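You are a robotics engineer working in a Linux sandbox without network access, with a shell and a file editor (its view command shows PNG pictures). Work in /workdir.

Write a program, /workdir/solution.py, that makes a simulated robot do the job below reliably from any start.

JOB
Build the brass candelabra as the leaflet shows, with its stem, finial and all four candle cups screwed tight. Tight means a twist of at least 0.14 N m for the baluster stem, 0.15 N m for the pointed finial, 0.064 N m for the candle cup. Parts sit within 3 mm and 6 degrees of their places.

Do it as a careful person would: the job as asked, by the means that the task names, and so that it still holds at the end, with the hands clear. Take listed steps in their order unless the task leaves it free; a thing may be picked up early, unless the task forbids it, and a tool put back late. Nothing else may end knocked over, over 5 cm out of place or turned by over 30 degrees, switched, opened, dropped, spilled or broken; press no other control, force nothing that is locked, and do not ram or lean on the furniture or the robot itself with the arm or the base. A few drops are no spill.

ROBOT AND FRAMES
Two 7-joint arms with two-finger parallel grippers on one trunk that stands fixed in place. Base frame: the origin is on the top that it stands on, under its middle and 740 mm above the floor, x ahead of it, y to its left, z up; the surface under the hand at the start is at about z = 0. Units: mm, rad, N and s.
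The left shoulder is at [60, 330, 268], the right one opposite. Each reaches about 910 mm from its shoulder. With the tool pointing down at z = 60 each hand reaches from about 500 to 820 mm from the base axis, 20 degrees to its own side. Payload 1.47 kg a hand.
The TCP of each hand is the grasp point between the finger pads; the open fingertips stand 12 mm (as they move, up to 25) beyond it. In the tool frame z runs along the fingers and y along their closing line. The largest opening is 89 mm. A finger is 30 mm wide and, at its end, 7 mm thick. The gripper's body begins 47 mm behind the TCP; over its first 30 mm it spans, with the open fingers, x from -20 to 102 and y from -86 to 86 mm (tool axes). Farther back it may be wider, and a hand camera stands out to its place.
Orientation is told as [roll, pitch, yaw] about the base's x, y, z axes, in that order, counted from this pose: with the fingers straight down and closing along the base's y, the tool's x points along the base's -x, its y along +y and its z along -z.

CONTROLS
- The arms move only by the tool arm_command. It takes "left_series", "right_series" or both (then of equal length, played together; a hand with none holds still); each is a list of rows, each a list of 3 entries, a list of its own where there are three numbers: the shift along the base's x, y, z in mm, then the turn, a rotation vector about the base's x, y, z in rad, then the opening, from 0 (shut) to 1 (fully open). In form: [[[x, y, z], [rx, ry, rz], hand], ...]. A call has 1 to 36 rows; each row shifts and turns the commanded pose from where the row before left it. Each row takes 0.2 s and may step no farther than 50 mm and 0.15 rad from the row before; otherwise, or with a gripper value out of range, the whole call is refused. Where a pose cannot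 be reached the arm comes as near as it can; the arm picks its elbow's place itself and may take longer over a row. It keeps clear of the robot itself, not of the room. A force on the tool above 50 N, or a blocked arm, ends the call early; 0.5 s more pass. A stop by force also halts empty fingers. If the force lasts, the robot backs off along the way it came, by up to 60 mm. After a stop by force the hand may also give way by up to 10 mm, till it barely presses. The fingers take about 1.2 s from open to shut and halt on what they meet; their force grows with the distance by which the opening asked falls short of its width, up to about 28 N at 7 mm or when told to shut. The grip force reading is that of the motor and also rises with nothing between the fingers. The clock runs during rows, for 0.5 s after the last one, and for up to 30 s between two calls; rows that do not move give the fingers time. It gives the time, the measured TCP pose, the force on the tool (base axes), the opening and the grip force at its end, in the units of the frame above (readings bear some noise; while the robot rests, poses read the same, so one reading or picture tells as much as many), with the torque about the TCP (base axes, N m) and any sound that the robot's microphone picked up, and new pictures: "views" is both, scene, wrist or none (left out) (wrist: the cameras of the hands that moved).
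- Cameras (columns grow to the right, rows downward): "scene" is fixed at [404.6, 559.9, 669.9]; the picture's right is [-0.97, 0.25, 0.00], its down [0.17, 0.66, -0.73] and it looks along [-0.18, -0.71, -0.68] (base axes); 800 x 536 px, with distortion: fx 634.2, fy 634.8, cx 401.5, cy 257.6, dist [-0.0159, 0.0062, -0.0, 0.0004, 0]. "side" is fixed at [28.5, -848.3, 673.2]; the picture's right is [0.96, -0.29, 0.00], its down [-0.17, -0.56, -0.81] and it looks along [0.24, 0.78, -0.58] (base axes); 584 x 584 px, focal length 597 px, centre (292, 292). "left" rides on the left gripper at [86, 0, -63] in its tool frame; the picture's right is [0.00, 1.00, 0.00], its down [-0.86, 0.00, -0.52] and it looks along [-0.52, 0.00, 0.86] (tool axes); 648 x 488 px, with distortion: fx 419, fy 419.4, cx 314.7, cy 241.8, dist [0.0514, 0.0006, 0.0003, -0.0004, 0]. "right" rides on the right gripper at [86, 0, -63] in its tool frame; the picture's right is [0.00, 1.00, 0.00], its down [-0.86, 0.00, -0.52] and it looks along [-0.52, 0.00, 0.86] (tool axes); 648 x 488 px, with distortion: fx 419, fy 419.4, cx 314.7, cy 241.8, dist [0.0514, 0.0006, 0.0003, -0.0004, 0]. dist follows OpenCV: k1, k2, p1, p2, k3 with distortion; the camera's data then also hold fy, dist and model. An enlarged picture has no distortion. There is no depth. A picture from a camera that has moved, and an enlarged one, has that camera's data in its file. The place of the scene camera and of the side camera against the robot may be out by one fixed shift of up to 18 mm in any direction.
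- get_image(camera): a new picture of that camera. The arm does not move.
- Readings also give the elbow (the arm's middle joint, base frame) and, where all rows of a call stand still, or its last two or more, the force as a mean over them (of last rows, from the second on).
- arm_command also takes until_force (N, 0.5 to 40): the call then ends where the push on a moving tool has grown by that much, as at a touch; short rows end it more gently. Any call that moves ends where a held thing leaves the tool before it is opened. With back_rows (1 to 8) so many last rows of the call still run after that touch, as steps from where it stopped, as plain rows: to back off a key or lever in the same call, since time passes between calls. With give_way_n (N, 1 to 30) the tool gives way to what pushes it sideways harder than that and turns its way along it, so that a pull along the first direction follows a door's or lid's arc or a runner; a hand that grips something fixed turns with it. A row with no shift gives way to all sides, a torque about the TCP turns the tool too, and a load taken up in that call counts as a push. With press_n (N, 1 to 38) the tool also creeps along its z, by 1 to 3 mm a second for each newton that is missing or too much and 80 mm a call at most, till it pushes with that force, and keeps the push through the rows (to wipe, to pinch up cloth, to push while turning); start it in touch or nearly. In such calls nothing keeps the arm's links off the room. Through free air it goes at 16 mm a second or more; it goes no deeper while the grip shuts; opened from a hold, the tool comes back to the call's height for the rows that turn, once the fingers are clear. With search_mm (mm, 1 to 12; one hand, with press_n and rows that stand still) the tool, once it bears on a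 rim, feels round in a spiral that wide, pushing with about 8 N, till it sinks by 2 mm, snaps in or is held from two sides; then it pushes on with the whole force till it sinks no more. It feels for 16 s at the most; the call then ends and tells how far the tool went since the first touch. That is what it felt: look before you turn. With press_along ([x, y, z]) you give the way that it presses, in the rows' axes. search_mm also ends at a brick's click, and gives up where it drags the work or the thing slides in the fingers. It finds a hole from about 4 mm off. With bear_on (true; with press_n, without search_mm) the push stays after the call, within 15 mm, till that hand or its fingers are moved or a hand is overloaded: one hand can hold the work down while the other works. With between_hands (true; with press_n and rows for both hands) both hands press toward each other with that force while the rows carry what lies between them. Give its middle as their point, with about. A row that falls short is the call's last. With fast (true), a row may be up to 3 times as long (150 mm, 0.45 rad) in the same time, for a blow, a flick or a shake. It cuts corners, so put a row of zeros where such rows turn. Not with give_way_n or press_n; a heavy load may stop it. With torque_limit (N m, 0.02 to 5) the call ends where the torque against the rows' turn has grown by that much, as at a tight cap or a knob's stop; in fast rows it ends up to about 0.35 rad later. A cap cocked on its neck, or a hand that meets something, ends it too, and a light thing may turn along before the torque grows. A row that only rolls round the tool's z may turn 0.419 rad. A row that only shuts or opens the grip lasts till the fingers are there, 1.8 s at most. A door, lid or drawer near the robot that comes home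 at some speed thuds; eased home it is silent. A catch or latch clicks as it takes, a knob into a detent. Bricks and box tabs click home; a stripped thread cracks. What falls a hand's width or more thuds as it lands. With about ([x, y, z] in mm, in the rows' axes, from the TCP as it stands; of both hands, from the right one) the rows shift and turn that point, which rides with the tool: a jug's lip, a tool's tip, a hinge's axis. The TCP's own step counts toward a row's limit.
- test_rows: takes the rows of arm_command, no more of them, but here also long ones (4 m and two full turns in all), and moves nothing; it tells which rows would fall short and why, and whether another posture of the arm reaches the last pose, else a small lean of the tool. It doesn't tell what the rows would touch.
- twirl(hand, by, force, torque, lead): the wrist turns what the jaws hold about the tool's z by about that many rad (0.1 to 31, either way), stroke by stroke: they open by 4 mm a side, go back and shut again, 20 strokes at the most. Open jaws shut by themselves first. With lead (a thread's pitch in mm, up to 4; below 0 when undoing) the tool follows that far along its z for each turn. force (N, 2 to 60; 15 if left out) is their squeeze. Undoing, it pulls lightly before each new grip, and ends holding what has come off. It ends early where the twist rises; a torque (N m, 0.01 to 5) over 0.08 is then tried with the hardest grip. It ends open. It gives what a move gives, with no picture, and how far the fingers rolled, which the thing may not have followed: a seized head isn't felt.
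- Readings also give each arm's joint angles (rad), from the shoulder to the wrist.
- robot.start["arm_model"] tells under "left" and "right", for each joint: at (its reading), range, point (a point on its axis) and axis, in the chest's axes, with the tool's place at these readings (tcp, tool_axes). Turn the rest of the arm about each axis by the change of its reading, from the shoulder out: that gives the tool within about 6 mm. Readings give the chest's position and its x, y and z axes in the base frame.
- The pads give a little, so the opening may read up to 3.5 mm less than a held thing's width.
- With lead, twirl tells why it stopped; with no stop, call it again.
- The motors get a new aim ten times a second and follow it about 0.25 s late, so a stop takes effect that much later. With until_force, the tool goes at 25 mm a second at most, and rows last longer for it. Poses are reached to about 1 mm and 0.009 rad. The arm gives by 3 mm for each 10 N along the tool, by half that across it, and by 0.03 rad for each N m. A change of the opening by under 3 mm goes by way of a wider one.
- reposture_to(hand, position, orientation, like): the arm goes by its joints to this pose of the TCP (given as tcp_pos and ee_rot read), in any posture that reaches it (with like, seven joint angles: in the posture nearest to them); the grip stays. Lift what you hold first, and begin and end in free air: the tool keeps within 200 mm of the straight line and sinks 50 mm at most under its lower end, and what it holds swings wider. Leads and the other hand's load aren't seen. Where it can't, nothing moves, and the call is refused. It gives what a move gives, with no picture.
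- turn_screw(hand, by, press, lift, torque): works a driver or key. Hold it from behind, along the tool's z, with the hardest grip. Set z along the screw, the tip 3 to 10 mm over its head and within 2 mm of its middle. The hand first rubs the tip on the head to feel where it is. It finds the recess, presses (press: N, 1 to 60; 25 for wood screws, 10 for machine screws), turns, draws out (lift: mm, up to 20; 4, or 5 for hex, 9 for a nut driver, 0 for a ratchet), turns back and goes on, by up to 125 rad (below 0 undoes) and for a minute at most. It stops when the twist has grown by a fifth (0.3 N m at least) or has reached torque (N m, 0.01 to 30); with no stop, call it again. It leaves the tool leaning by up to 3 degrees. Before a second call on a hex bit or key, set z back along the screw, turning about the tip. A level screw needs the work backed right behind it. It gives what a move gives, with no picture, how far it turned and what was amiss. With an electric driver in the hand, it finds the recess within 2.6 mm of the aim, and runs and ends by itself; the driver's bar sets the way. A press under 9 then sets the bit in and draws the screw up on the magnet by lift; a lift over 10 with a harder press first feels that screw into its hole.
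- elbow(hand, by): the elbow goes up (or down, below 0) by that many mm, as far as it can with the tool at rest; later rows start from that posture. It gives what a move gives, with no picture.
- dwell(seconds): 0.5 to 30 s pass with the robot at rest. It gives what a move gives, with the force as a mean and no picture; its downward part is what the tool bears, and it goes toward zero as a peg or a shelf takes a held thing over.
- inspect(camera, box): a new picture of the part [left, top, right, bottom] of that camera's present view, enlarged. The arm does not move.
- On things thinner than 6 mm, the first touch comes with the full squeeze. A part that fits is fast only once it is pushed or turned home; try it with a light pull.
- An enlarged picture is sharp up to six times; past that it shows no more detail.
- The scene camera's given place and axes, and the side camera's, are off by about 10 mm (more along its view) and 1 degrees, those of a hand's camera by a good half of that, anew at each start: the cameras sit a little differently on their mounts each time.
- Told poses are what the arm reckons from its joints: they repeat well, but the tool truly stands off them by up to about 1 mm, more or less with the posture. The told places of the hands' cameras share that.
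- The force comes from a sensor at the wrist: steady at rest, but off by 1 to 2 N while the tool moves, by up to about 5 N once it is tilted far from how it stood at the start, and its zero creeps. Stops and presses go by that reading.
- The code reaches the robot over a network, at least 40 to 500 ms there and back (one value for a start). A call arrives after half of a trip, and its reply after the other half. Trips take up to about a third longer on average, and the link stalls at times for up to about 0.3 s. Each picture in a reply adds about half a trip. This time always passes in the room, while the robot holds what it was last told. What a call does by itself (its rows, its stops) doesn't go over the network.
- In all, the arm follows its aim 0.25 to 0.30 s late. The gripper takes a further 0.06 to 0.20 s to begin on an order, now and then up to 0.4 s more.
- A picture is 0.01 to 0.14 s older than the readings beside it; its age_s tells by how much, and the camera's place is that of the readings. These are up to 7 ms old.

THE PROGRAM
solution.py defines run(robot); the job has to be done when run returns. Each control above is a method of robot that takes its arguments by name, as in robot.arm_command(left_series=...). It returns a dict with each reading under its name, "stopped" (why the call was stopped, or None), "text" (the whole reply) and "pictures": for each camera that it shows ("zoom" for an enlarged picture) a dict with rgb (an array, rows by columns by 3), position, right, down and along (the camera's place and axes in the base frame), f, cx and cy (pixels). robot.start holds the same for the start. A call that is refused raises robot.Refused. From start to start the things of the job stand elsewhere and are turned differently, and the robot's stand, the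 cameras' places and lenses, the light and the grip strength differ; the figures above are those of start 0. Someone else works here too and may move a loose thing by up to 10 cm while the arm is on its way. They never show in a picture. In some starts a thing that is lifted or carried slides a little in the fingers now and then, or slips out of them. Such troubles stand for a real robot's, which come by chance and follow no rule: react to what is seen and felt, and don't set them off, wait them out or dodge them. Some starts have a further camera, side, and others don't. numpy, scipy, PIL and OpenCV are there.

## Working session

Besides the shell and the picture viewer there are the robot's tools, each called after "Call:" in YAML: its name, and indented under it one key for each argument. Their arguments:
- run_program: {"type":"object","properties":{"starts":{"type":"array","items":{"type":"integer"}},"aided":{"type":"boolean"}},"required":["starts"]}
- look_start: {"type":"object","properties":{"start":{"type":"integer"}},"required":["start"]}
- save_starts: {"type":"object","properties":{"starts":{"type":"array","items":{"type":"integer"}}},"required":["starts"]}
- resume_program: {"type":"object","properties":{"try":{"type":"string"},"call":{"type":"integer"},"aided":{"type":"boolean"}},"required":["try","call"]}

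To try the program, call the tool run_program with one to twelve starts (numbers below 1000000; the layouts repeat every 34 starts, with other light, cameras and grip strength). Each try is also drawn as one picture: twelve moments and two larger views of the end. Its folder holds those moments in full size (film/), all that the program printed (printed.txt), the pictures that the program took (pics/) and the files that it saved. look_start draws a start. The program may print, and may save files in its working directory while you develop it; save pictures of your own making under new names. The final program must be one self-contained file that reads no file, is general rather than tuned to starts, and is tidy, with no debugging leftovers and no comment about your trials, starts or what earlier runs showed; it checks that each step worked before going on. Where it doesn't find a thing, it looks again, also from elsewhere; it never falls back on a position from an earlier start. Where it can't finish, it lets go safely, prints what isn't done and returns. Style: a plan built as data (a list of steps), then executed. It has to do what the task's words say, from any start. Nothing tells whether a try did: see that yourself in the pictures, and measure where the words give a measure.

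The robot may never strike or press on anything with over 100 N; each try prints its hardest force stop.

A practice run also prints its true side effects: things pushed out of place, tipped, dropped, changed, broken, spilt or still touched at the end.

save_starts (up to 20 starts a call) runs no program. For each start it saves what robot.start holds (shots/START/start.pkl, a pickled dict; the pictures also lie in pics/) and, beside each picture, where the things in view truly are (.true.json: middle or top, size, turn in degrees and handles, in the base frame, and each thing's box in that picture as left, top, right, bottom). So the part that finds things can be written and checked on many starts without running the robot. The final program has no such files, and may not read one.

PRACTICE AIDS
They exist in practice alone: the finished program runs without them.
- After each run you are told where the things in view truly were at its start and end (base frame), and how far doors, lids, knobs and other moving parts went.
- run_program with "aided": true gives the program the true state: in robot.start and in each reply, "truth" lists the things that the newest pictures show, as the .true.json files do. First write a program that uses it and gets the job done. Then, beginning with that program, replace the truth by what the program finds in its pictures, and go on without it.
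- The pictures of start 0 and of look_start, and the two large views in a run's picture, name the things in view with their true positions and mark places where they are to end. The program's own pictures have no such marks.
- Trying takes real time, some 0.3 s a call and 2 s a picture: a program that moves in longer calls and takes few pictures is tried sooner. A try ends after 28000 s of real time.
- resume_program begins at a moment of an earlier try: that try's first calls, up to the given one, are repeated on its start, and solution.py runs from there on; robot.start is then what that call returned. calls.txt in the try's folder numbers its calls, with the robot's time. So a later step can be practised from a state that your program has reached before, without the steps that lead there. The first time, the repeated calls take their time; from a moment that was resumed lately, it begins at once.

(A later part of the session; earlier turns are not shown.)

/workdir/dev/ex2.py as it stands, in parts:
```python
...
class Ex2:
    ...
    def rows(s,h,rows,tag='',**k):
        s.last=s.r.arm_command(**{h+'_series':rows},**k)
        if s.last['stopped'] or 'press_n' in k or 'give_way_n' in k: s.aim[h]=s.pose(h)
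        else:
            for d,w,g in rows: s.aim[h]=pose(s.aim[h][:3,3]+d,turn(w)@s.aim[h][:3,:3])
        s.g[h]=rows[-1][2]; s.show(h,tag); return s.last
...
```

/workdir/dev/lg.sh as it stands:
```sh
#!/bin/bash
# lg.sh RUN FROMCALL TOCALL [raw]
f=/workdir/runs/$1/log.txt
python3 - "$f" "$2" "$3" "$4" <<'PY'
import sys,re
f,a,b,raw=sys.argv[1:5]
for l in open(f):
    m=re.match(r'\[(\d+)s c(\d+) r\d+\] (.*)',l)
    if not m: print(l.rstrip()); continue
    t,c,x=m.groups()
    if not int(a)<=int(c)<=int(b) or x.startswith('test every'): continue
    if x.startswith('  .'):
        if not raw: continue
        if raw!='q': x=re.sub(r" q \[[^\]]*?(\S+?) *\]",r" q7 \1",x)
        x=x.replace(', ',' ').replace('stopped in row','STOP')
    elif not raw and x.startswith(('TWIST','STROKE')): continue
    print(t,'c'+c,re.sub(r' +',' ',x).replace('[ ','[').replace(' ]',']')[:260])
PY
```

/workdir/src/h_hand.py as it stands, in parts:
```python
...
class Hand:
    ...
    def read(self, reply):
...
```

Call:
run_program:
  starts: [249,252,257,258,267,268,269,241,244,250,263,238]
  aided: true

```text
start 249: the program ran to its end; ended at 1648 s after 1082 calls; force stops 0; side effects: none; picture: runs/021_start249/film.png
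truly, at the start (base frame, mm): candelabra foot middle [294.0, -31.0, 24.0], turned 87.0 degrees; arm hub middle [443.0, 129.0, 9.0], turned -148.0 degrees; scroll arm middle [155.0, -37.0, 28.0], turned -86.0 degrees; drip pan middle [250.0, -164.0, 21.0], turned -85.0 degrees; scroll arm middle [296.0, 144.0, 28.0], turned 152.0 degrees; drip pan middle [257.0, -244.0, 21.0], turned -85.0 degrees; scroll arm middle [169.0, 152.0, 28.0], turned -82.0 degrees; drip pan middle [329.0, -156.0, 21.0], turned -85.0 degrees; scroll arm middle [455.0, -85.0, 28.0], turned 172.0 degrees; drip pan middle [337.0, -236.0, 21.0], turned -85.0 degrees; baluster stem middle [411.0, 36.0, 68.0], turned -169.0 degrees; pointed finial middle [96.0, -78.0, 34.0], turned -62.0 degrees; candle cup middle [462.0, -227.0, 21.0], turned -109.0 degrees; candle cup middle [485.0, -320.0, 21.0], turned 114.0 degrees; candle cup middle [285.0, -304.0, 21.0], turned 25.0 degrees; candle cup middle [462.0, -168.0, 21.0], turned 66.0 degrees
truly, at the end (base frame, mm): candelabra foot middle [296.0, 3.0, 24.0], turned 85.0 degrees; arm hub middle [296.0, 3.0, 148.0], turned 90.0 degrees; scroll arm middle [354.0, 4.0, 167.0], turned 0.0 degrees; drip pan middle [388.0, 4.0, 189.0], turned -119.0 degrees; scroll arm middle [239.0, 3.0, 167.0], turned -180.0 degrees; drip pan middle [297.0, 94.0, 189.0], turned -75.0 degrees; scroll arm middle [297.0, -54.0, 167.0], turned -90.0 degrees; drip pan middle [296.0, -88.0, 189.0], turned 31.0 degrees; scroll arm middle [296.0, 60.0, 167.0], turned 90.0 degrees; drip pan middle [206.0, 2.0, 189.0], turned -45.0 degrees; baluster stem middle [296.0, 3.0, 102.0], turned -173.0 degrees; pointed finial middle [296.0, 3.0, 191.0], turned -72.0 degrees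; candle cup middle [297.0, -89.0, 206.0], turned 23.0 degrees; candle cup middle [296.0, 95.0, 206.0], turned 121.0 degrees; candle cup middle [204.0, 2.0, 206.0], turned 137.0 degrees; candle cup middle [388.0, 4.0, 206.0], turned 74.0 degrees
mount('arm', 2): the arm is no longer where it was
The candelabra is built.

start 252: the program ran to its end; ended at 2240 s after 1169 calls; force stops 0; side effects: none; picture: runs/021_start252/film.png
truly, at the start (base frame, mm): candelabra foot middle [389.0, 14.0, 24.0], turned 174.0 degrees; arm hub middle [448.0, 128.0, 9.0], turned 83.0 degrees; scroll arm middle [160.0, 46.0, 28.0], turned -150.0 degrees; drip pan middle [198.0, -207.0, 21.0], turned -84.0 degrees; scroll arm middle [528.0, 308.0, 28.0], turned 10.0 degrees; drip pan middle [207.0, -287.0, 21.0], turned -84.0 degrees; scroll arm middle [333.0, 262.0, 36.0], turned -2.0 degrees; drip pan middle [278.0, -199.0, 21.0], turned -84.0 degrees; scroll arm middle [315.0, 136.0, 28.0], turned -6.0 degrees; drip pan middle [286.0, -278.0, 21.0], turned -84.0 degrees; baluster stem middle [276.0, 79.0, 68.0], turned -7.0 degrees; pointed finial middle [500.0, -283.0, 34.0], turned 93.0 degrees; candle cup middle [499.0, -106.0, 21.0], turned 65.0 degrees; candle cup middle [322.0, -137.0, 21.0], turned -63.0 degrees; candle cup middle [417.0, -253.0, 21.0], turned -80.0 degrees; candle cup middle [187.0, -107.0, 21.0], turned 31.0 degrees
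truly, at the end (base frame, mm): candelabra foot middle [389.0, 14.0, 24.0], turned 166.0 degrees; arm hub middle [388.0, 14.0, 148.0], turned -126.0 degrees; scroll arm middle [342.0, 47.0, 167.0], turned 144.0 degrees; drip pan middle [335.0, -61.0, 189.0], turned -126.0 degrees; scroll arm middle [435.0, -20.0, 167.0], turned -36.0 degrees; drip pan middle [314.0, 66.0, 189.0], turned -112.0 degrees; scroll arm middle [422.0, 60.0, 167.0], turned 54.0 degrees; drip pan middle [462.0, -41.0, 189.0], turned 91.0 degrees; scroll arm middle [355.0, -33.0, 167.0], turned -126.0 degrees; drip pan middle [442.0, 88.0, 189.0], turned -40.0 degrees; baluster stem middle [389.0, 14.0, 102.0], turned -1.0 degrees; pointed finial middle [389.0, 14.0, 191.0], turned 133.0 degrees; candle cup middle [335.0, -61.0, 206.0], turned 67.0 degrees; candle cup middle [313.0, 67.0, 206.0], turned -127.0 degrees; candle cup middle [442.0, 89.0, 206.0], turned -50.0 degrees; candle cup middle [463.0, -40.0, 206.0], turned 156.0 degrees
mount('finial', 1): the finial has slipped out of the fingers
mount('arm', 3): the arm has slipped out of the fingers
The candelabra is built.

start 257: the program ran to its end; ended at 2304 s after 1388 calls; force stops 0; side effects: none; picture: runs/021_start257/film.png
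truly, at the start (base frame, mm): candelabra foot middle [300.0, -28.0, 24.0], turned -128.0 degrees; arm hub middle [129.0, -37.0, 9.0], turned -22.0 degrees; scroll arm middle [144.0, 138.0, 28.0], turned 39.0 degrees; drip pan middle [255.0, -163.0, 21.0], turned -93.0 degrees; scroll arm middle [491.0, 189.0, 28.0], turned -130.0 degrees; drip pan middle [251.0, -243.0, 21.0], turned -93.0 degrees; scroll arm middle [326.0, 155.0, 28.0], turned 17.0 degrees; drip pan middle [335.0, -167.0, 21.0], turned -93.0 degrees; scroll arm middle [469.0, 11.0, 28.0], turned 140.0 degrees; drip pan middle [331.0, -247.0, 21.0], turned -93.0 degrees; baluster stem middle [134.0, 64.0, 68.0], turned 103.0 degrees; pointed finial middle [427.0, -133.0, 34.0], turned 154.0 degrees; candle cup middle [459.0, -250.0, 21.0], turned -59.0 degrees; candle cup middle [67.0, -148.0, 21.0], turned 112.0 degrees; candle cup middle [307.0, 93.0, 21.0], turned 59.0 degrees; candle cup middle [459.0, -188.0, 21.0], turned -26.0 degrees
truly, at the end (base frame, mm): candelabra foot middle [298.0, -8.0, 24.0], turned -121.0 degrees; arm hub middle [298.0, -8.0, 148.0], turned -61.0 degrees; scroll arm middle [327.0, -58.0, 167.0], turned -61.0 degrees; drip pan middle [344.0, -89.0, 189.0], turned 135.0 degrees; scroll arm middle [348.0, 20.0, 167.0], turned 29.0 degrees; drip pan middle [218.0, -53.0, 189.0], turned 14.0 degrees; scroll arm middle [270.0, 42.0, 167.0], turned 119.0 degrees; drip pan middle [379.0, 36.0, 189.0], turned 179.0 degrees; scroll arm middle [248.0, -37.0, 167.0], turned -151.0 degrees; drip pan middle [254.0, 72.0, 189.0], turned -62.0 degrees; baluster stem middle [298.0, -8.0, 102.0], turned 49.0 degrees; pointed finial middle [298.0, -8.0, 191.0], turned 73.0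 degrees; candle cup middle [379.0, 37.0, 206.0], turned -79.0 degrees; candle cup middle [344.0, -89.0, 206.0], turned -39.0 degrees; candle cup middle [225.0, 82.0, 14.0], turned -116.0 degrees; candle cup middle [218.0, -54.0, 206.0], turned -9.0 degrees
mount('stem', 1): the stem does not go on
mount('cup', 4): the fingers did not shut on the cup
mount('cup', 4): the cup is no longer where it was
mount('cup', 4): the part is no longer between the fingers
mount('cup', 4): the cup does not sit in its place
mount('cup', 4): there is no way to take the cup there
mount('cup', 4): there is no way to take the cup there
mount('cup', 4): there is no way to take the cup there
mount('cup', 4): there is no way to take the cup there
mount('cup', 4): there is no way to take the cup there
mount('cup', 4): there is no way to take the cup there
mount('cup', 4): there is no way to take the cup there
mount('cup', 4): there is no way to take the cup there
mount('cup', 4): there is no way to take the cup there
mount('cup', 4): there is no way to take the cup there
Not done: ('mount', 'cup', 4)

start 258: the program ran to its end; ended at 1634 s after 995 calls; force stops 0; side effects: none; picture: runs/021_start258/film.png
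truly, at the start (base frame, mm): candelabra foot middle [324.0, -103.0, 24.0], turned 6.0 degrees; arm hub middle [190.0, -140.0, 9.0], turned -81.0 degrees; scroll arm middle [167.0, 208.0, 28.0], turned 48.0 degrees; drip pan middle [264.0, -231.0, 21.0], turned -111.0 degrees; scroll arm middle [433.0, 212.0, 28.0], turned -92.0 degrees; drip pan middle [236.0, -306.0, 21.0], turned -111.0 degrees; scroll arm middle [454.0, -157.0, 28.0], turned -77.0 degrees; drip pan middle [339.0, -260.0, 21.0], turned -111.0 degrees; scroll arm middle [202.0, -41.0, 28.0], turned -68.0 degrees; drip pan middle [311.0, -334.0, 21.0], turned -111.0 degrees; baluster stem middle [139.0, 58.0, 68.0], turned 11.0 degrees; pointed finial middle [300.0, 107.0, 34.0], turned 43.0 degrees; candle cup middle [421.0, -257.0, 21.0], turned -168.0 degrees; candle cup middle [492.0, -274.0, 21.0], turned 68.0 degrees; candle cup middle [479.0, -26.0, 21.0], turned -85.0 degrees; candle cup middle [479.0, -350.0, 21.0], turned -30.0 degrees
truly, at the end (base frame, mm): candelabra foot middle [323.0, -102.0, 24.0], turned 4.0 degrees; arm hub middle [324.0, -102.0, 148.0], turned -68.0 degrees; scroll arm middle [271.0, -125.0, 167.0], turned -158.0 degrees; drip pan middle [360.0, -188.0, 189.0], turned -141.0 degrees; scroll arm middle [346.0, -155.0, 167.0], turned -68.0 degrees; drip pan middle [409.0, -67.0, 189.0], turned 157.0 degrees; scroll arm middle [377.0, -81.0, 167.0], turned 22.0 degrees; drip pan middle [289.0, -18.0, 189.0], turned -112.0 degrees; scroll arm middle [302.0, -49.0, 167.0], turned 112.0 degrees; drip pan middle [239.0, -139.0, 189.0], turned 113.0 degrees; baluster stem middle [323.0, -102.0, 102.0], turned -47.0 degrees; pointed finial middle [323.0, -102.0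, 191.0], turned 179.0 degrees; candle cup middle [409.0, -67.0, 206.0], turned 163.0 degrees; candle cup middle [289.0, -17.0, 206.0], turned 3.0 degrees; candle cup middle [360.0, -188.0, 206.0], turned -11.0 degrees; candle cup middle [239.0, -138.0, 206.0], turned 161.0 degrees
The candelabra is built.

start 267: the program ran to its end; ended at 1930 s after 1098 calls; force stops 0; side effects: none; picture: runs/021_start267/film.png
truly, at the start (base frame, mm): candelabra foot middle [193.0, 107.0, 24.0], turned -62.0 degrees; arm hub middle [477.0, 138.0, 9.0], turned -57.0 degrees; scroll arm middle [239.0, 452.0, 28.0], turned -141.0 degrees; drip pan middle [319.0, -66.0, 21.0], turned -96.0 degrees; scroll arm middle [246.0, 237.0, 28.0], turned 0.0 degrees; drip pan middle [310.0, -146.0, 21.0], turned -96.0 degrees; scroll arm middle [417.0, 123.0, 28.0], turned 154.0 degrees; drip pan middle [399.0, -75.0, 21.0], turned -96.0 degrees; scroll arm middle [346.0, 18.0, 28.0], turned 5.0 degrees; drip pan middle [390.0, -155.0, 21.0], turned -96.0 degrees; baluster stem middle [376.0, 211.0, 68.0], turned -29.0 degrees; pointed finial middle [389.0, 65.0, 34.0], turned -5.0 degrees; candle cup middle [238.0, -36.0, 21.0], turned -115.0 degrees; candle cup middle [504.0, -123.0, 21.0], turned 78.0 degrees; candle cup middle [467.0, -71.0, 21.0], turned -19.0 degrees; candle cup middle [468.0, -228.0, 21.0], turned 95.0 degrees
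truly, at the end (base frame, mm): candelabra foot middle [261.0, 125.0, 24.0], turned -63.0 degrees; arm hub middle [261.0, 126.0, 148.0], turned 174.0 degrees; scroll arm middle [268.0, 183.0, 167.0], turned 84.0 degrees; drip pan middle [251.0, 35.0, 189.0], turned -5.0 degrees; scroll arm middle [318.0, 119.0, 167.0], turned -6.0 degrees; drip pan middle [272.0, 216.0, 189.0], turned 113.0 degrees; scroll arm middle [255.0, 69.0, 167.0], turned -96.0 degrees; drip pan middle [353.0, 116.0, 189.0], turned -157.0 degrees; scroll arm middle [204.0, 132.0, 167.0], turned 174.0 degrees; drip pan middle [170.0, 135.0, 189.0], turned 129.0 degrees; baluster stem middle [261.0, 125.0, 102.0], turned -89.0 degrees; pointed finial middle [261.0, 125.0, 191.0], turned 177.0 degrees; candle cup middle [252.0, 34.0, 206.0], turned -39.0 degrees; candle cup middle [170.0, 136.0, 206.0], turned 41.0 degrees; candle cup middle [272.0, 217.0, 206.0], turned 131.0 degrees; candle cup middle [353.0, 116.0, 206.0], turned 2.0 degrees
mount('cup', 2): the fingers did not shut on the cup
mount('cup', 4): the cup is no longer where it was
The candelabra is built.

start 268: the program ran to its end; ended at 1729 s after 1133 calls; force stops 0; side effects: none; picture: runs/021_start268/film.png
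truly, at the start (base frame, mm): candelabra foot middle [320.0, 87.0, 24.0], turned -90.0 degrees; arm hub middle [429.0, 111.0, 9.0], turned -104.0 degrees; scroll arm middle [372.0, 439.0, 28.0], turned -41.0 degrees; drip pan middle [255.0, -99.0, 21.0], turned -95.0 degrees; scroll arm middle [400.0, 338.0, 30.0], turned -14.0 degrees; drip pan middle [248.0, -179.0, 21.0], turned -95.0 degrees; scroll arm middle [245.0, 212.0, 28.0], turned -4.0 degrees; drip pan middle [334.0, -106.0, 21.0], turned -95.0 degrees; scroll arm middle [171.0, 136.0, 28.0], turned 151.0 degrees; drip pan middle [328.0, -185.0, 21.0], turned -95.0 degrees; baluster stem middle [388.0, 185.0, 68.0], turned 22.0 degrees; pointed finial middle [421.0, 280.0, 34.0], turned 129.0 degrees; candle cup middle [453.0, -106.0, 21.0], turned 107.0 degrees; candle cup middle [257.0, -19.0, 21.0], turned 138.0 degrees; candle cup middle [435.0, -4.0, 21.0], turned 112.0 degrees; candle cup middle [319.0, -26.0, 21.0], turned -174.0 degrees
truly, at the end (base frame, mm): candelabra foot middle [320.0, 87.0, 24.0], turned -93.0 degrees; arm hub middle [319.0, 87.0, 148.0], turned -122.0 degrees; scroll arm middle [349.0, 136.0, 167.0], turned 58.0 degrees; drip pan middle [271.0, 8.0, 189.0], turned 73.0 degrees; scroll arm middle [290.0, 38.0, 167.0], turned -122.0 degrees; drip pan middle [242.0, 134.0, 189.0], turned 163.0 degrees; scroll arm middle [271.0, 117.0, 167.0], turned 148.0 degrees; drip pan middle [367.0, 165.0, 189.0], turned -16.0 degrees; scroll arm middle [368.0, 57.0, 167.0], turned -32.0 degrees; drip pan middle [398.0, 39.0, 189.0], turned 59.0 degrees; baluster stem middle [320.0, 87.0, 102.0], turned 154.0 degrees; pointed finial middle [320.0, 87.0, 191.0], turned -27.0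 degrees; candle cup middle [368.0, 166.0, 206.0], turned 59.0 degrees; candle cup middle [241.0, 135.0, 206.0], turned 54.0 degrees; candle cup middle [398.0, 39.0, 206.0], turned -174.0 degrees; candle cup middle [271.0, 8.0, 206.0], turned 13.0 degrees
mount('arm', 2): the arm is no longer where it was
mount('arm', 2): the hand met something on its way to the arm
The candelabra is built.

start 269: the program ran to its end; ended at 1833 s after 1126 calls; force stops 0; side effects: none; picture: runs/021_start269/film.png
truly, at the start (base frame, mm): candelabra foot middle [317.0, -85.0, 24.0], turned 156.0 degrees; arm hub middle [482.0, -87.0, 9.0], turned -111.0 degrees; scroll arm middle [217.0, 244.0, 28.0], turned -138.0 degrees; drip pan middle [330.0, -229.0, 21.0], turned -104.0 degrees; scroll arm middle [178.0, 157.0, 28.0], turned 176.0 degrees; drip pan middle [312.0, -307.0, 21.0], turned -104.0 degrees; scroll arm middle [508.0, 25.0, 28.0], turned 101.0 degrees; drip pan middle [408.0, -248.0, 21.0], turned -104.0 degrees; scroll arm middle [180.0, -90.0, 28.0], turned -145.0 degrees; drip pan middle [389.0, -326.0, 21.0], turned -104.0 degrees; baluster stem middle [288.0, 29.0, 68.0], turned 77.0 degrees; pointed finial middle [423.0, -408.0, 34.0], turned -30.0 degrees; candle cup middle [193.0, -207.0, 21.0], turned 136.0 degrees; candle cup middle [541.0, -346.0, 21.0], turned 35.0 degrees; candle cup middle [450.0, -157.0, 21.0], turned -172.0 degrees; candle cup middle [487.0, -220.0, 21.0], turned -106.0 degrees
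truly, at the end (base frame, mm): candelabra foot middle [323.0, -57.0, 24.0], turned 149.0 degrees; arm hub middle [323.0, -58.0, 148.0], turned -82.0 degrees; scroll arm middle [332.0, -115.0, 167.0], turned -82.0 degrees; drip pan middle [232.0, -71.0, 189.0], turned -96.0 degrees; scroll arm middle [380.0, -50.0, 167.0], turned 8.0 degrees; drip pan middle [336.0, -149.0, 189.0], turned 68.0 degrees; scroll arm middle [267.0, -66.0, 167.0], turned -172.0 degrees; drip pan middle [311.0, 32.0, 189.0], turned -43.0 degrees; scroll arm middle [315.0, -1.0, 167.0], turned 98.0 degrees; drip pan middle [415.0, -45.0, 189.0], turned -66.0 degrees; baluster stem middle [323.0, -57.0, 102.0], turned -68.0 degrees; pointed finial middle [323.0, -57.0, 191.0], turned -117.0 degrees; candle cup middle [310.0, 33.0, 206.0], turned -33.0 degrees; candle cup middle [232.0, -71.0, 206.0], turned 93.0 degrees; candle cup middle [415.0, -45.0, 206.0], turned -117.0 degrees; candle cup middle [337.0, -149.0, 206.0], turned -82.0 degrees
mount('arm', 4): the arm is no longer where it was
The candelabra is built.

start 241: the program ran to its end; ended at 2279 s after 1501 calls; force stops 0; side effects: none; picture: runs/021_start241/film.png
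truly, at the start (base frame, mm): candelabra foot middle [261.0, 86.0, 24.0], turned 93.0 degrees; arm hub middle [394.0, 108.0, 9.0], turned 74.0 degrees; scroll arm middle [153.0, -10.0, 28.0], turned 4.0 degrees; drip pan middle [278.0, -160.0, 21.0], turned -117.0 degrees; scroll arm middle [155.0, 185.0, 28.0], turned 173.0 degrees; drip pan middle [241.0, -231.0, 21.0], turned -117.0 degrees; scroll arm middle [318.0, -65.0, 28.0], turned -44.0 degrees; drip pan middle [349.0, -197.0, 21.0], turned -117.0 degrees; scroll arm middle [432.0, 306.0, 8.0], turned 30.0 degrees; drip pan middle [312.0, -268.0, 21.0], turned -117.0 degrees; baluster stem middle [479.0, 197.0, 68.0], turned 108.0 degrees; pointed finial middle [162.0, -58.0, 34.0], turned 74.0 degrees; candle cup middle [433.0, 32.0, 21.0], turned -8.0 degrees; candle cup middle [499.0, -250.0, 21.0], turned -170.0 degrees; candle cup middle [399.0, -46.0, 21.0], turned -3.0 degrees; candle cup middle [558.0, -235.0, 21.0], turned 83.0 degrees
truly, at the end (base frame, mm): candelabra foot middle [261.0, 88.0, 24.0], turned 92.0 degrees; arm hub middle [261.0, 88.0, 148.0], turned 61.0 degrees; scroll arm middle [312.0, 61.0, 167.0], turned -29.0 degrees; drip pan middle [180.0, 132.0, 189.0], turned 147.0 degrees; scroll arm middle [234.0, 38.0, 167.0], turned -119.0 degrees; drip pan middle [342.0, 45.0, 189.0], turned -48.0 degrees; scroll arm middle [289.0, 138.0, 167.0], turned 61.0 degrees; drip pan middle [218.0, 9.0, 189.0], turned 135.0 degrees; scroll arm middle [211.0, 116.0, 167.0], turned 151.0 degrees; drip pan middle [306.0, 169.0, 189.0], turned 137.0 degrees; baluster stem middle [261.0, 88.0, 102.0], turned 34.0 degrees; pointed finial middle [261.0, 88.0, 191.0], turned 133.0 degrees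; candle cup middle [306.0, 169.0, 206.0], turned -158.0 degrees; candle cup middle [217.0, 7.0, 206.0], turned -63.0 degrees; candle cup middle [180.0, 132.0, 206.0], turned -62.0 degrees; candle cup middle [343.0, 45.0, 206.0], turned 8.0 degrees
mount('finial', 1): the finial has slipped out of the fingers
mount('pan', 1): the pan has slipped out of the fingers
mount('pan', 1): the fingers did not shut on the pan
mount('pan', 4): the pan is no longer where it was
mount('pan', 4): the pan is no longer where it was
The candelabra is built.

start 244: the program ran to its end; ended at 1808 s after 997 calls; force stops 0; side effects: none; picture: runs/021_start244/film.png
truly, at the start (base frame, mm): candelabra foot middle [346.0, -76.0, 24.0], turned -100.0 degrees; arm hub middle [147.0, -116.0, 9.0], turned 132.0 degrees; scroll arm middle [465.0, -58.0, 28.0], turned -56.0 degrees; drip pan middle [221.0, -265.0, 21.0], turned -92.0 degrees; scroll arm middle [164.0, 211.0, 28.0], turned -88.0 degrees; drip pan middle [219.0, -345.0, 21.0], turned -92.0 degrees; scroll arm middle [321.0, 234.0, 28.0], turned -122.0 degrees; drip pan middle [301.0, -267.0, 21.0], turned -92.0 degrees; scroll arm middle [435.0, 177.0, 34.0], turned 120.0 degrees; drip pan middle [299.0, -347.0, 21.0], turned -92.0 degrees; baluster stem middle [233.0, -17.0, 68.0], turned 64.0 degrees; pointed finial middle [245.0, -169.0, 34.0], turned -36.0 degrees; candle cup middle [311.0, 26.0, 21.0], turned -38.0 degrees; candle cup middle [363.0, -315.0, 21.0], turned 57.0 degrees; candle cup middle [448.0, -222.0, 21.0], turned 155.0 degrees; candle cup middle [498.0, -345.0, 21.0], turned -46.0 degrees
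truly, at the end (base frame, mm): candelabra foot middle [347.0, -77.0, 24.0], turned -102.0 degrees; arm hub middle [347.0, -77.0, 148.0], turned -67.0 degrees; scroll arm middle [399.0, -54.0, 167.0], turned 23.0 degrees; drip pan middle [432.0, -41.0, 189.0], turned 83.0 degrees; scroll arm middle [294.0, -100.0, 167.0], turned -157.0 degrees; drip pan middle [383.0, -162.0, 189.0], turned 174.0 degrees; scroll arm middle [324.0, -25.0, 167.0], turned 113.0 degrees; drip pan middle [264.0, -114.0, 189.0], turned 129.0 degrees; scroll arm middle [369.0, -130.0, 167.0], turned -67.0 degrees; drip pan middle [310.0, 7.0, 189.0], turned -171.0 degrees; baluster stem middle [347.0, -77.0, 102.0], turned 18.0 degrees; pointed finial middle [347.0, -77.0, 191.0], turned 128.0 degrees; candle cup middle [383.0, -162.0, 206.0], turned -155.0 degrees; candle cup middle [262.0, -114.0, 206.0], turned 32.0 degrees; candle cup middle [431.0, -40.0, 206.0], turned -161.0 degrees; candle cup middle [310.0, 7.0, 206.0], turned 171.0 degrees
mount('arm', 1): the hand met something on its way to the arm
The candelabra is built.

start 250: the program ran to its end; ended at 1957 s after 1156 calls; force stops 0; side effects: none; picture: runs/021_start250/film.png
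truly, at the start (base frame, mm): candelabra foot middle [306.0, 62.0, 24.0], turned -70.0 degrees; arm hub middle [430.0, -122.0, 9.0], turned -123.0 degrees; scroll arm middle [258.0, 266.0, 36.0], turned 154.0 degrees; drip pan middle [251.0, -158.0, 21.0], turned -89.0 degrees; scroll arm middle [156.0, 86.0, 28.0], turned 16.0 degrees; drip pan middle [252.0, -238.0, 21.0], turned -89.0 degrees; scroll arm middle [160.0, 172.0, 28.0], turned 114.0 degrees; drip pan middle [331.0, -156.0, 21.0], turned -89.0 degrees; scroll arm middle [204.0, -14.0, 28.0], turned -89.0 degrees; drip pan middle [332.0, -236.0, 21.0], turned -89.0 degrees; baluster stem middle [437.0, 7.0, 68.0], turned 20.0 degrees; pointed finial middle [196.0, -103.0, 34.0], turned 92.0 degrees; candle cup middle [31.0, -198.0, 21.0], turned 136.0 degrees; candle cup middle [361.0, -313.0, 21.0], turned -159.0 degrees; candle cup middle [435.0, -212.0, 21.0], turned 173.0 degrees; candle cup middle [336.0, -83.0, 21.0], turned -154.0 degrees
truly, at the end (base frame, mm): candelabra foot middle [309.0, 77.0, 24.0], turned -79.0 degrees; arm hub middle [309.0, 77.0, 148.0], turned 161.0 degrees; scroll arm middle [364.0, 59.0, 167.0], turned -19.0 degrees; drip pan middle [281.0, -10.0, 189.0], turned -34.0 degrees; scroll arm middle [328.0, 131.0, 167.0], turned 71.0 degrees; drip pan middle [223.0, 106.0, 189.0], turned -63.0 degrees; scroll arm middle [291.0, 23.0, 167.0], turned -109.0 degrees; drip pan middle [397.0, 48.0, 189.0], turned -48.0 degrees; scroll arm middle [255.0, 95.0, 167.0], turned 161.0 degrees; drip pan middle [339.0, 164.0, 189.0], turned 42.0 degrees; baluster stem middle [309.0, 77.0, 102.0], turned 41.0 degrees; pointed finial middle [309.0, 77.0, 191.0], turned -22.0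 degrees; candle cup middle [280.0, -11.0, 206.0], turned 117.0 degrees; candle cup middle [222.0, 106.0, 206.0], turned -35.0 degrees; candle cup middle [397.0, 48.0, 206.0], turned -15.0 degrees; candle cup middle [339.0, 165.0, 206.0], turned 61.0 degrees
mount('arm', 2): the arm is no longer where it was
The candelabra is built.

start 263: the program ran to its end; ended at 1973 s after 1235 calls; force stops 0; side effects: none; picture: runs/021_start263/film.png
truly, at the start (base frame, mm): candelabra foot middle [274.0, -140.0, 24.0], turned -145.0 degrees; arm hub middle [448.0, -231.0, 9.0], turned 131.0 degrees; scroll arm middle [187.0, 208.0, 28.0], turned 175.0 degrees; drip pan middle [273.0, -285.0, 21.0], turned -80.0 degrees; scroll arm middle [468.0, 150.0, 28.0], turned 64.0 degrees; drip pan middle [287.0, -364.0, 21.0], turned -80.0 degrees; scroll arm middle [161.0, 128.0, 28.0], turned 138.0 degrees; drip pan middle [352.0, -271.0, 21.0], turned -80.0 degrees; scroll arm middle [188.0, -7.0, 28.0], turned 142.0 degrees; drip pan middle [365.0, -350.0, 21.0], turned -80.0 degrees; baluster stem middle [259.0, 18.0, 68.0], turned 34.0 degrees; pointed finial middle [454.0, -335.0, 34.0], turned -40.0 degrees; candle cup middle [134.0, -146.0, 21.0], turned -64.0 degrees; candle cup middle [514.0, -398.0, 21.0], turned 52.0 degrees; candle cup middle [187.0, -408.0, 21.0], turned 179.0 degrees; candle cup middle [433.0, -389.0, 21.0], turned 40.0 degrees
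truly, at the end (base frame, mm): candelabra foot middle [297.0, -114.0, 24.0], turned -144.0 degrees; arm hub middle [297.0, -114.0, 148.0], turned -114.0 degrees; scroll arm middle [350.0, -137.0, 167.0], turned -24.0 degrees; drip pan middle [260.0, -198.0, 189.0], turned -99.0 degrees; scroll arm middle [274.0, -167.0, 167.0], turned -114.0 degrees; drip pan middle [213.0, -77.0, 189.0], turned -53.0 degrees; scroll arm middle [320.0, -62.0, 167.0], turned 66.0 degrees; drip pan middle [380.0, -151.0, 189.0], turned -23.0 degrees; scroll arm middle [244.0, -91.0, 167.0], turned 156.0 degrees; drip pan middle [334.0, -30.0, 189.0], turned 142.0 degrees; baluster stem middle [297.0, -114.0, 102.0], turned 94.0 degrees; pointed finial middle [297.0, -114.0, 191.0], turned 143.0 degrees; candle cup middle [381.0, -151.0, 206.0], turned 52.0 degrees; candle cup middle [260.0, -199.0, 206.0], turned -106.0 degrees; candle cup middle [213.0, -77.0, 206.0], turned -109.0 degrees; candle cup middle [334.0, -30.0, 206.0], turned 172.0 degrees
mount('arm', 1): the arm has slipped out of the fingers
mount('arm', 2): the arm has slipped out of the fingers
The candelabra is built.

start 238: the program ran to its end; ended at 1814 s after 1133 calls; force stops 0; side effects: none; picture: runs/021_start238/film.png
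truly, at the start (base frame, mm): candelabra foot middle [248.0, -24.0, 24.0], turned -70.0 degrees; arm hub middle [110.0, 70.0, 9.0], turned -174.0 degrees; scroll arm middle [321.0, 180.0, 34.0], turned -48.0 degrees; drip pan middle [166.0, -240.0, 21.0], turned -95.0 degrees; scroll arm middle [102.0, 24.0, 40.0], turned 79.0 degrees; drip pan middle [159.0, -319.0, 21.0], turned -95.0 degrees; scroll arm middle [176.0, 127.0, 28.0], turned -76.0 degrees; drip pan middle [245.0, -247.0, 21.0], turned -95.0 degrees; scroll arm middle [307.0, -131.0, 28.0], turned -4.0 degrees; drip pan middle [238.0, -326.0, 21.0], turned -95.0 degrees; baluster stem middle [471.0, 226.0, 68.0], turned 128.0 degrees; pointed finial middle [219.0, -153.0, 34.0], turned -135.0 degrees; candle cup middle [372.0, -264.0, 21.0], turned 77.0 degrees; candle cup middle [378.0, -326.0, 21.0], turned -44.0 degrees; candle cup middle [397.0, -56.0, 21.0], turned -70.0 degrees; candle cup middle [495.0, -373.0, 21.0], turned -120.0 degrees
truly, at the end (base frame, mm): candelabra foot middle [260.0, 5.0, 24.0], turned -88.0 degrees; arm hub middle [260.0, 5.0, 148.0], turned -53.0 degrees; scroll arm middle [294.0, -40.0, 167.0], turned -53.0 degrees; drip pan middle [315.0, -69.0, 189.0], turned 173.0 degrees; scroll arm middle [305.0, 40.0, 167.0], turned 37.0 degrees; drip pan middle [205.0, 78.0, 189.0], turned 126.0 degrees; scroll arm middle [225.0, 51.0, 167.0], turned 127.0 degrees; drip pan middle [186.0, -50.0, 189.0], turned -23.0 degrees; scroll arm middle [214.0, -30.0, 167.0], turned -143.0 degrees; drip pan middle [333.0, 62.0, 189.0], turned 172.0 degrees; baluster stem middle [260.0, 5.0, 102.0], turned 70.0 degrees; pointed finial middle [260.0, 5.0, 191.0], turned -16.0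 degrees; candle cup middle [316.0, -68.0, 206.0], turned -29.0 degrees; candle cup middle [204.0, 79.0, 206.0], turned -24.0 degrees; candle cup middle [333.0, 61.0, 206.0], turned -27.0 degrees; candle cup middle [186.0, -51.0, 206.0], turned 149.0 degrees
mount('pan', 4): the pan cannot be fitted as it is held
mount('pan', 4): the right hand did not get there (out of reach)
mount('pan', 4): the fingers did not shut on the pan
mount('pan', 4): the pan is no longer where it was
The candelabra is built.
```

```bash
cd /workdir && cat > dev/loosen.py <<'E'
import sys,re,glob
w=lambda a:(a+180)%360-180
for f in sorted(glob.glob(f'/workdir/runs/{sys.argv[1]}*/log.txt')):
    L=open(f).read().split('\n'); rows=[]; prev=None
    for l in L:
        if 'STEP' in l: prev=l.split('STEP')[1].strip()
        elif 'TWIST' in l: prev=None
        elif 'TRUE' in l and prev:
            d=dict(re.findall(r'(foot|stem|hub|finial)=(-?\d+)',l)); d={k:int(v) for k,v in d.items()}
            rows.append((prev,d)); prev=None
    def series(a,b,frm):
        i=[k for k,(s,_) in enumerate(rows) if frm in s][0]
        v=[w(d[a]-d[b]) if a in d and b in d else None for _,d in rows[i:]]
        v0=next(x for x in v if x is not None)
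        return ' '.join('.' if x is None else str(w(x-v0)) for x in v)
    print(f.split('/')[-2][4:], '| stem-foot', series('stem','foot',"'hub'"),'| fin-stem',series('finial','stem',"'arm', 1"),'| hub-stem',series('hub','stem',"'arm', 1"))
E
python3 dev/loosen.py 021; grep -a "TWIST\|TRUE" runs/021_start249/log.txt | sed -n 6,64p | sed 's/\[[^]]*\] //; s/\[.*\]//' | paste - - | cut -c1-100 | head -32
```

```text
start238 | stem-foot 0 0 -7 -7 -7 -7 -7 -7 -7 -7 -7 -7 -7 -7 -7 | fin-stem 0 1 1 1 1 1 1 1 1 1 1 1 1 | hub-stem 0 0 0 0 0 0 0 0 0 0 0 0 0
start241 | stem-foot 0 0 -1 -1 -1 -1 -1 -1 -1 -1 -1 -1 -1 -1 -1 | fin-stem 0 0 0 0 0 0 0 0 0 0 0 0 0 | hub-stem 0 0 0 0 0 0 0 0 0 0 0 0 0
start244 | stem-foot 0 0 -6 -6 -6 -6 -6 -6 -6 -6 -6 -6 -5 -6 -5 | fin-stem 0 0 0 0 0 0 0 0 0 0 -1 0 -1 | hub-stem 0 0 0 0 0 0 0 0 0 0 0 0 -1
start249 | stem-foot 0 0 0 0 0 0 0 0 0 0 0 0 0 0 0 | fin-stem 0 0 0 0 0 0 0 0 0 0 0 0 0 | hub-stem 0 0 0 0 0 0 0 0 0 0 0 0 0
start250 | stem-foot 0 0 -4 -4 -4 -4 -4 -4 -4 -4 -4 -4 -4 -4 -4 | fin-stem 0 0 0 0 0 0 0 0 0 0 1 1 1 | hub-stem 0 0 0 0 0 0 0 0 0 0 0 0 0
start252 | stem-foot 0 0 -7 -7 -7 -7 -7 -7 -7 -7 -7 -6 -7 -6 -6 | fin-stem 0 0 0 0 0 0 0 0 0 0 0 0 0 | hub-stem 0 1 0 0 0 0 0 0 0 0 0 0 0
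start257 | stem-foot 0 0 -1 -1 -1 -1 -1 -1 -1 -1 -1 -1 -1 -1 | fin-stem 0 0 0 0 0 0 0 0 0 0 0 0 | hub-stem 0 0 0 0 0 0 0 0 0 0 0 0
start258 | stem-foot 0 0 -6 -6 -6 -6 -6 -6 -6 -6 -6 -6 -6 -6 -5 | fin-stem 0 0 0 0 0 0 0 0 0 0 0 0 0 | hub-stem 0 0 0 0 0 0 0 0 0 0 0 0 -1
start263 | stem-foot 0 0 -4 -4 -4 -4 -4 -4 -4 -4 -4 -4 -4 -4 -4 | fin-stem 0 0 0 0 0 0 0 0 0 0 0 0 0 | hub-stem 0 0 0 0 0 0 0 0 0 0 0 0 0
start267 | stem-foot 0 0 -6 -6 -6 -6 -6 -6 -6 -6 -6 -6 -5 -6 -5 | fin-stem 0 0 0 0 0 0 0 0 0 0 0 0 0 | hub-stem 0 0 0 0 0 0 0 0 0 0 0 0 0
start268 | stem-foot 0 0 -1 -1 -1 -1 -1 -1 -1 -1 -1 -1 -1 -1 -1 | fin-stem 0 0 0 0 0 0 0 0 0 0 1 1 1 | hub-stem 0 0 0 0 0 0 0 0 0 0 0 0 0
start269 | stem-foot 0 0 -4 -4 -4 -4 -4 -4 -4 -4 -4 -4 -4 -4 -4 | fin-stem 0 0 0 0 0 0 0 0 0 0 0 0 0 | hub-stem 0 0 0 0 0 0 0 0 0 0 0 0 0
TWIST 0.25 	TRUE foot=85 stem=-173
TWIST 0.24 	TRUE foot=85 stem=-173
TRUE foot=85 stem=-173	TRUE foot=85 hub=91 stem=-173
TWIST 0.15 	TRUE finial=-63 foot=85 hub=91 stem=-173
TWIST 0.17 	TRUE finial=-65 foot=85 hub=91 stem=-173
TWIST 0.16 	TRUE finial=-66 foot=85 hub=91 stem=-173
TWIST 0.18 	TRUE finial=-67 foot=85 hub=91 stem=-173
TWIST 0.19 	TRUE finial=-69 foot=85 hub=91 stem=-173
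TWIST 0.21 	TRUE finial=-69 foot=85 hub=91 stem=-173
TWIST 0.23 	TRUE finial=-70 foot=85 hub=91 stem=-173
TWIST 0.21 	TRUE finial=-70 foot=85 hub=91 stem=-173
TWIST 0.19 	TRUE finial=-70 foot=85 hub=91 stem=-173
TWIST 0.17 	TRUE finial=-71 foot=85 hub=91 stem=-173
TWIST 0.15 	TRUE finial=-71 foot=85 hub=91 stem=-173
TWIST 0.12 	TRUE finial=-71 foot=85 hub=90 stem=-173
TWIST 0.15 	TRUE finial=-71 foot=85 hub=90 stem=-173
TWIST 0.19 	TRUE finial=-71 foot=85 hub=90 stem=-173
TWIST 0.2 	TRUE finial=-71 foot=85 hub=90 stem=-173
TWIST 0.21 	TRUE finial=-72 foot=85 hub=90 stem=-173
TWIST 0.2 	TRUE finial=-72 foot=85 hub=90 stem=-173
TWIST 0.23 	TRUE finial=-72 foot=85 hub=90 stem=-173
TRUE finial=-72 foot=85 hub=90 stem=-173	TRUE arm=-180 finial=-72 foot=85 hub=90 stem=-173
TRUE arm=90 finial=-72 foot=85 hub=90 stem=-173	TRUE arm=90 finial=-72 foot=85 hub=90 stem=-173
TRUE arm=0 finial=-72 foot=85 hub=90 stem=-173	TRUE arm=0 finial=-72 foot=85 hub=90 stem=-173
TRUE arm=0 finial=-72 foot=85 hub=90 stem=-173	TRUE arm=0 finial=-72 foot=85 hub=90 stem=-173
TRUE arm=0 finial=-72 foot=85 hub=90 stem=-173	TWIST 0.07 
TRUE arm=84 finial=-72 foot=85 hub=90 stem=-173	TWIST 0.03 
TRUE arm=83 finial=-72 foot=85 hub=90 stem=-173	TWIST 0.09 
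TRUE arm=81 finial=-72 foot=85 hub=90 stem=-173	TWIST 0.05 
TRUE arm=79 finial=-72 foot=85 hub=90 stem=-173	
```

```bash
cd /workdir && n=$(grep -a "no longer between" runs/021_start257/log.txt | head -1 | sed 's/.* c\([0-9]*\) r.*/\1/'); echo $n; dev/lg.sh 021_start257 $((n-32)) $((n+1)) r | grep -v TRUE | sed 's/right joints allow.*\]//; s/left joints allow.*\]//' | cut -c1-190
```

```text
1152
1825 c1121  . r [419.7 -198.9 174.7] [0. 0.01 2.36] F [0.2 0.2 -0.7] T [0.02 0.04 0.03] g 41.9 q7 1.14 
1827 c1123  . r [420.2 -198.7 174.3] [0.01 0. -2.38] F [0.0 0.2 -0.8] T [0.01 -0.01 0.02] g 41.9 q7 -0.38 
1829 c1125  . r [420.2 -198.6 174.5] [0. 0.01 2.35] F [-0.4 0.5 -0.9] T [-0.06 -0.05 0.02] g 41.9 q7 1.13 
1829 c1126 FIT 101 cup at [420.58 -199.67 0.01] moved [0.29 -0.42 -0.] [-0.01 0.02 0.45] support 0.43
1834 c1127  . r [420.6 -200.2 79.4] [-0.01 -0. 2.36] F [-0.1 0.1 -0.3] T [0.02 -0.01 0.02] g 41.9 q7 1.12 
1837 c1128  . r [420.6 -199.6 45.4] [0. 0.01 2.36] F [0.1 0.1 -0.7] T [0.02 0.01 0.04] g 41.9 q7 1.15 
1838 c1129  . r [420.6 -199.8 44.2] [-0. -0. 2.35] F [0.3 0.5 -0.5] T [-0.03 0.04 0.03] g 41.9 q7 1.14 
1840 c1130  . r [420.7 -199.8 44.3] [-0.01 -0. 2.35] F [0.7 0.6 -0.2] T [-0.02 0.08 0.02] g 27.2 q7 1.14 
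1841 c1131  . r [420.0 -199.2 64.5] [-0.01 0. 2.35] F [0.2 0.4 -1.4] T [-0.04 0.04 0.02] g 27.2 q7 1.13 
1841 c1131 BRING r[253. 69. 230.] lean 0 c0.0
1843 c1132  . r [419.8 -199.9 329.4] [-0. -0. 2.35] F [0.0 0.3 -1.5] T [-0.03 0.01 0.02] g 27.2 q7 1.13 
1846 c1133  . r [253.3 69.9 329.9] [-0. 0. 2.06] F [0.2 0.2 -1.4] T [0.0 0.03 0.02] g 27.2 q7 2.2
1847 c1135  . r [253.2 68.7 296.2] [0. -0. 2.06] F [0.1 0.0 -1.3] T [0.01 0.01 0.03] g 27.2 q7 2.2 
1847 c1136 HOLD 102 cup at [252.59 69.22 250.05] moved [-0.3 0.15 1.85] [-0.01 -0.39 -0.01] support 0.39
1849 c1138  . r [253.6 68.8 295.8] [-0. -0.01 -2.67] F [0.2 0.4 -1.0] T [-0.03 0.02 0.01] g 27.2 q7 0.64 
1851 c1140  . r [253.0 69.1 295.1] [0.01 -0. 2.07] F [0.3 0.3 -1.3] T [-0.01 0.05 0.03] g 27.2 q7 2.18 
1851 c1141 FIT 103 pan at [253.42 69.63 183.48] moved [0.11 0.1 -0.51] [-0. 0.02 -0.25] support 0.5
1853 c1142  . r [254.0 69.4 255.2] [0.01 -0. 2.07] F [0.3 0.4 -1.1] T [-0.01 0.04 0.02] g 27.2 q7 2.18 
1855 c1143  . r [253.2 69.4 242.3] [-0. 0. 2.07] F [0.1 0.3 -1.2] T [-0.02 0.02 0.03] g 27.2 q7 2.19 
1856 c1144  . r [254.0 69.2 241.9] [-0.01 -0.01 2.06] F [0.2 0.2 -1.2] T [-0.01 0.03 0.01] g 27.2 q7 2.19 
1859 c1145  . r [254.2 70.0 235.1] [-0.01 -0.01 2.06] F [0.5 -0.2 0.7] T [0.01 0.06 0.02] g 27.2 q7 2.19  STOP 9 (right hand): the force on the tool changed by as much as was asked; the comm
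1859 c1145 SINK 6.0 [0.3 -0.4 1.9] [0.7 0.53]
1860 c1146  . r [254.1 70.0 234.7] [-0.01 -0.01 2.06] F [0.0 -0.5 1.7] T [-0.01 0.0 0.02] g 27.2 q7 2.19  STOP 6 (right hand): the force on the tool changed by as much as was asked; the comm
1860 c1146 SINK 5.6 [-0.2 -0.7 2.9] [0.6 0.53]
1862 c1147  . r [254.0 69.8 234.2] [-0.01 -0.01 2.06] F [0.3 0.0 2.6] T [-0.02 0.04 0.02] g 27.2 q7 2.19  STOP 7 (right hand): the force on the tool changed by as much as was asked; the comm
1862 c1147 SINK 5.1 [0.1 -0.2 3.8] [0.5 0.33]
1865 c1148  . r [254.2 70.1 233.8] [-0.01 -0.01 2.06] F [0.4 -0.5 3.0] T [0.0 0.05 0.01] g 26.9 q7 2.19  STOP 7 (right hand): the force on the tool changed by as much as was asked; the comma
1865 c1148 SINK 4.7 [0.2 -0.7 4.2] [0.7 0.63]
1867 c1149  . r [254.3 69.6 234.6] [-0.01 -0.01 2.06] F [0.4 0.1 -0.4] T [0.02 0.07 0.02] g 38.4 q7 2.19 
1870 c1150  . r [253.8 69.1 232.7] [0. -0.01 0.67] F [0.1 0.2 -0.4] T [0.0 0.01 0.02] g 38.4 q7 -2.7  heard: thud
1872 c1151  . r [253.6 69.1 232.6] [0. -0.01 0.67] F [0.3 0.0 -0.5] T [0.03 0.06 0.02] g 0.0 q7 -2.7 
1874 c1152  . r [253.6 69.0 232.6] [0. -0.01 0.67] F [0.2 0.4 -0.5] T [-0.03 0.04 0.03] g 41.6 q7 -2.7 
1874 c1152 SETBACK mount ('cup', 4) the part is no longer between the fingers 
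1875 c1153  . r [253.2 69.7 329.5] [-0. -0.01 0.67] F [0.4 0.1 -0.8] T [0.0 0.05 0.03] g 41.6 q7 -2.7 
```

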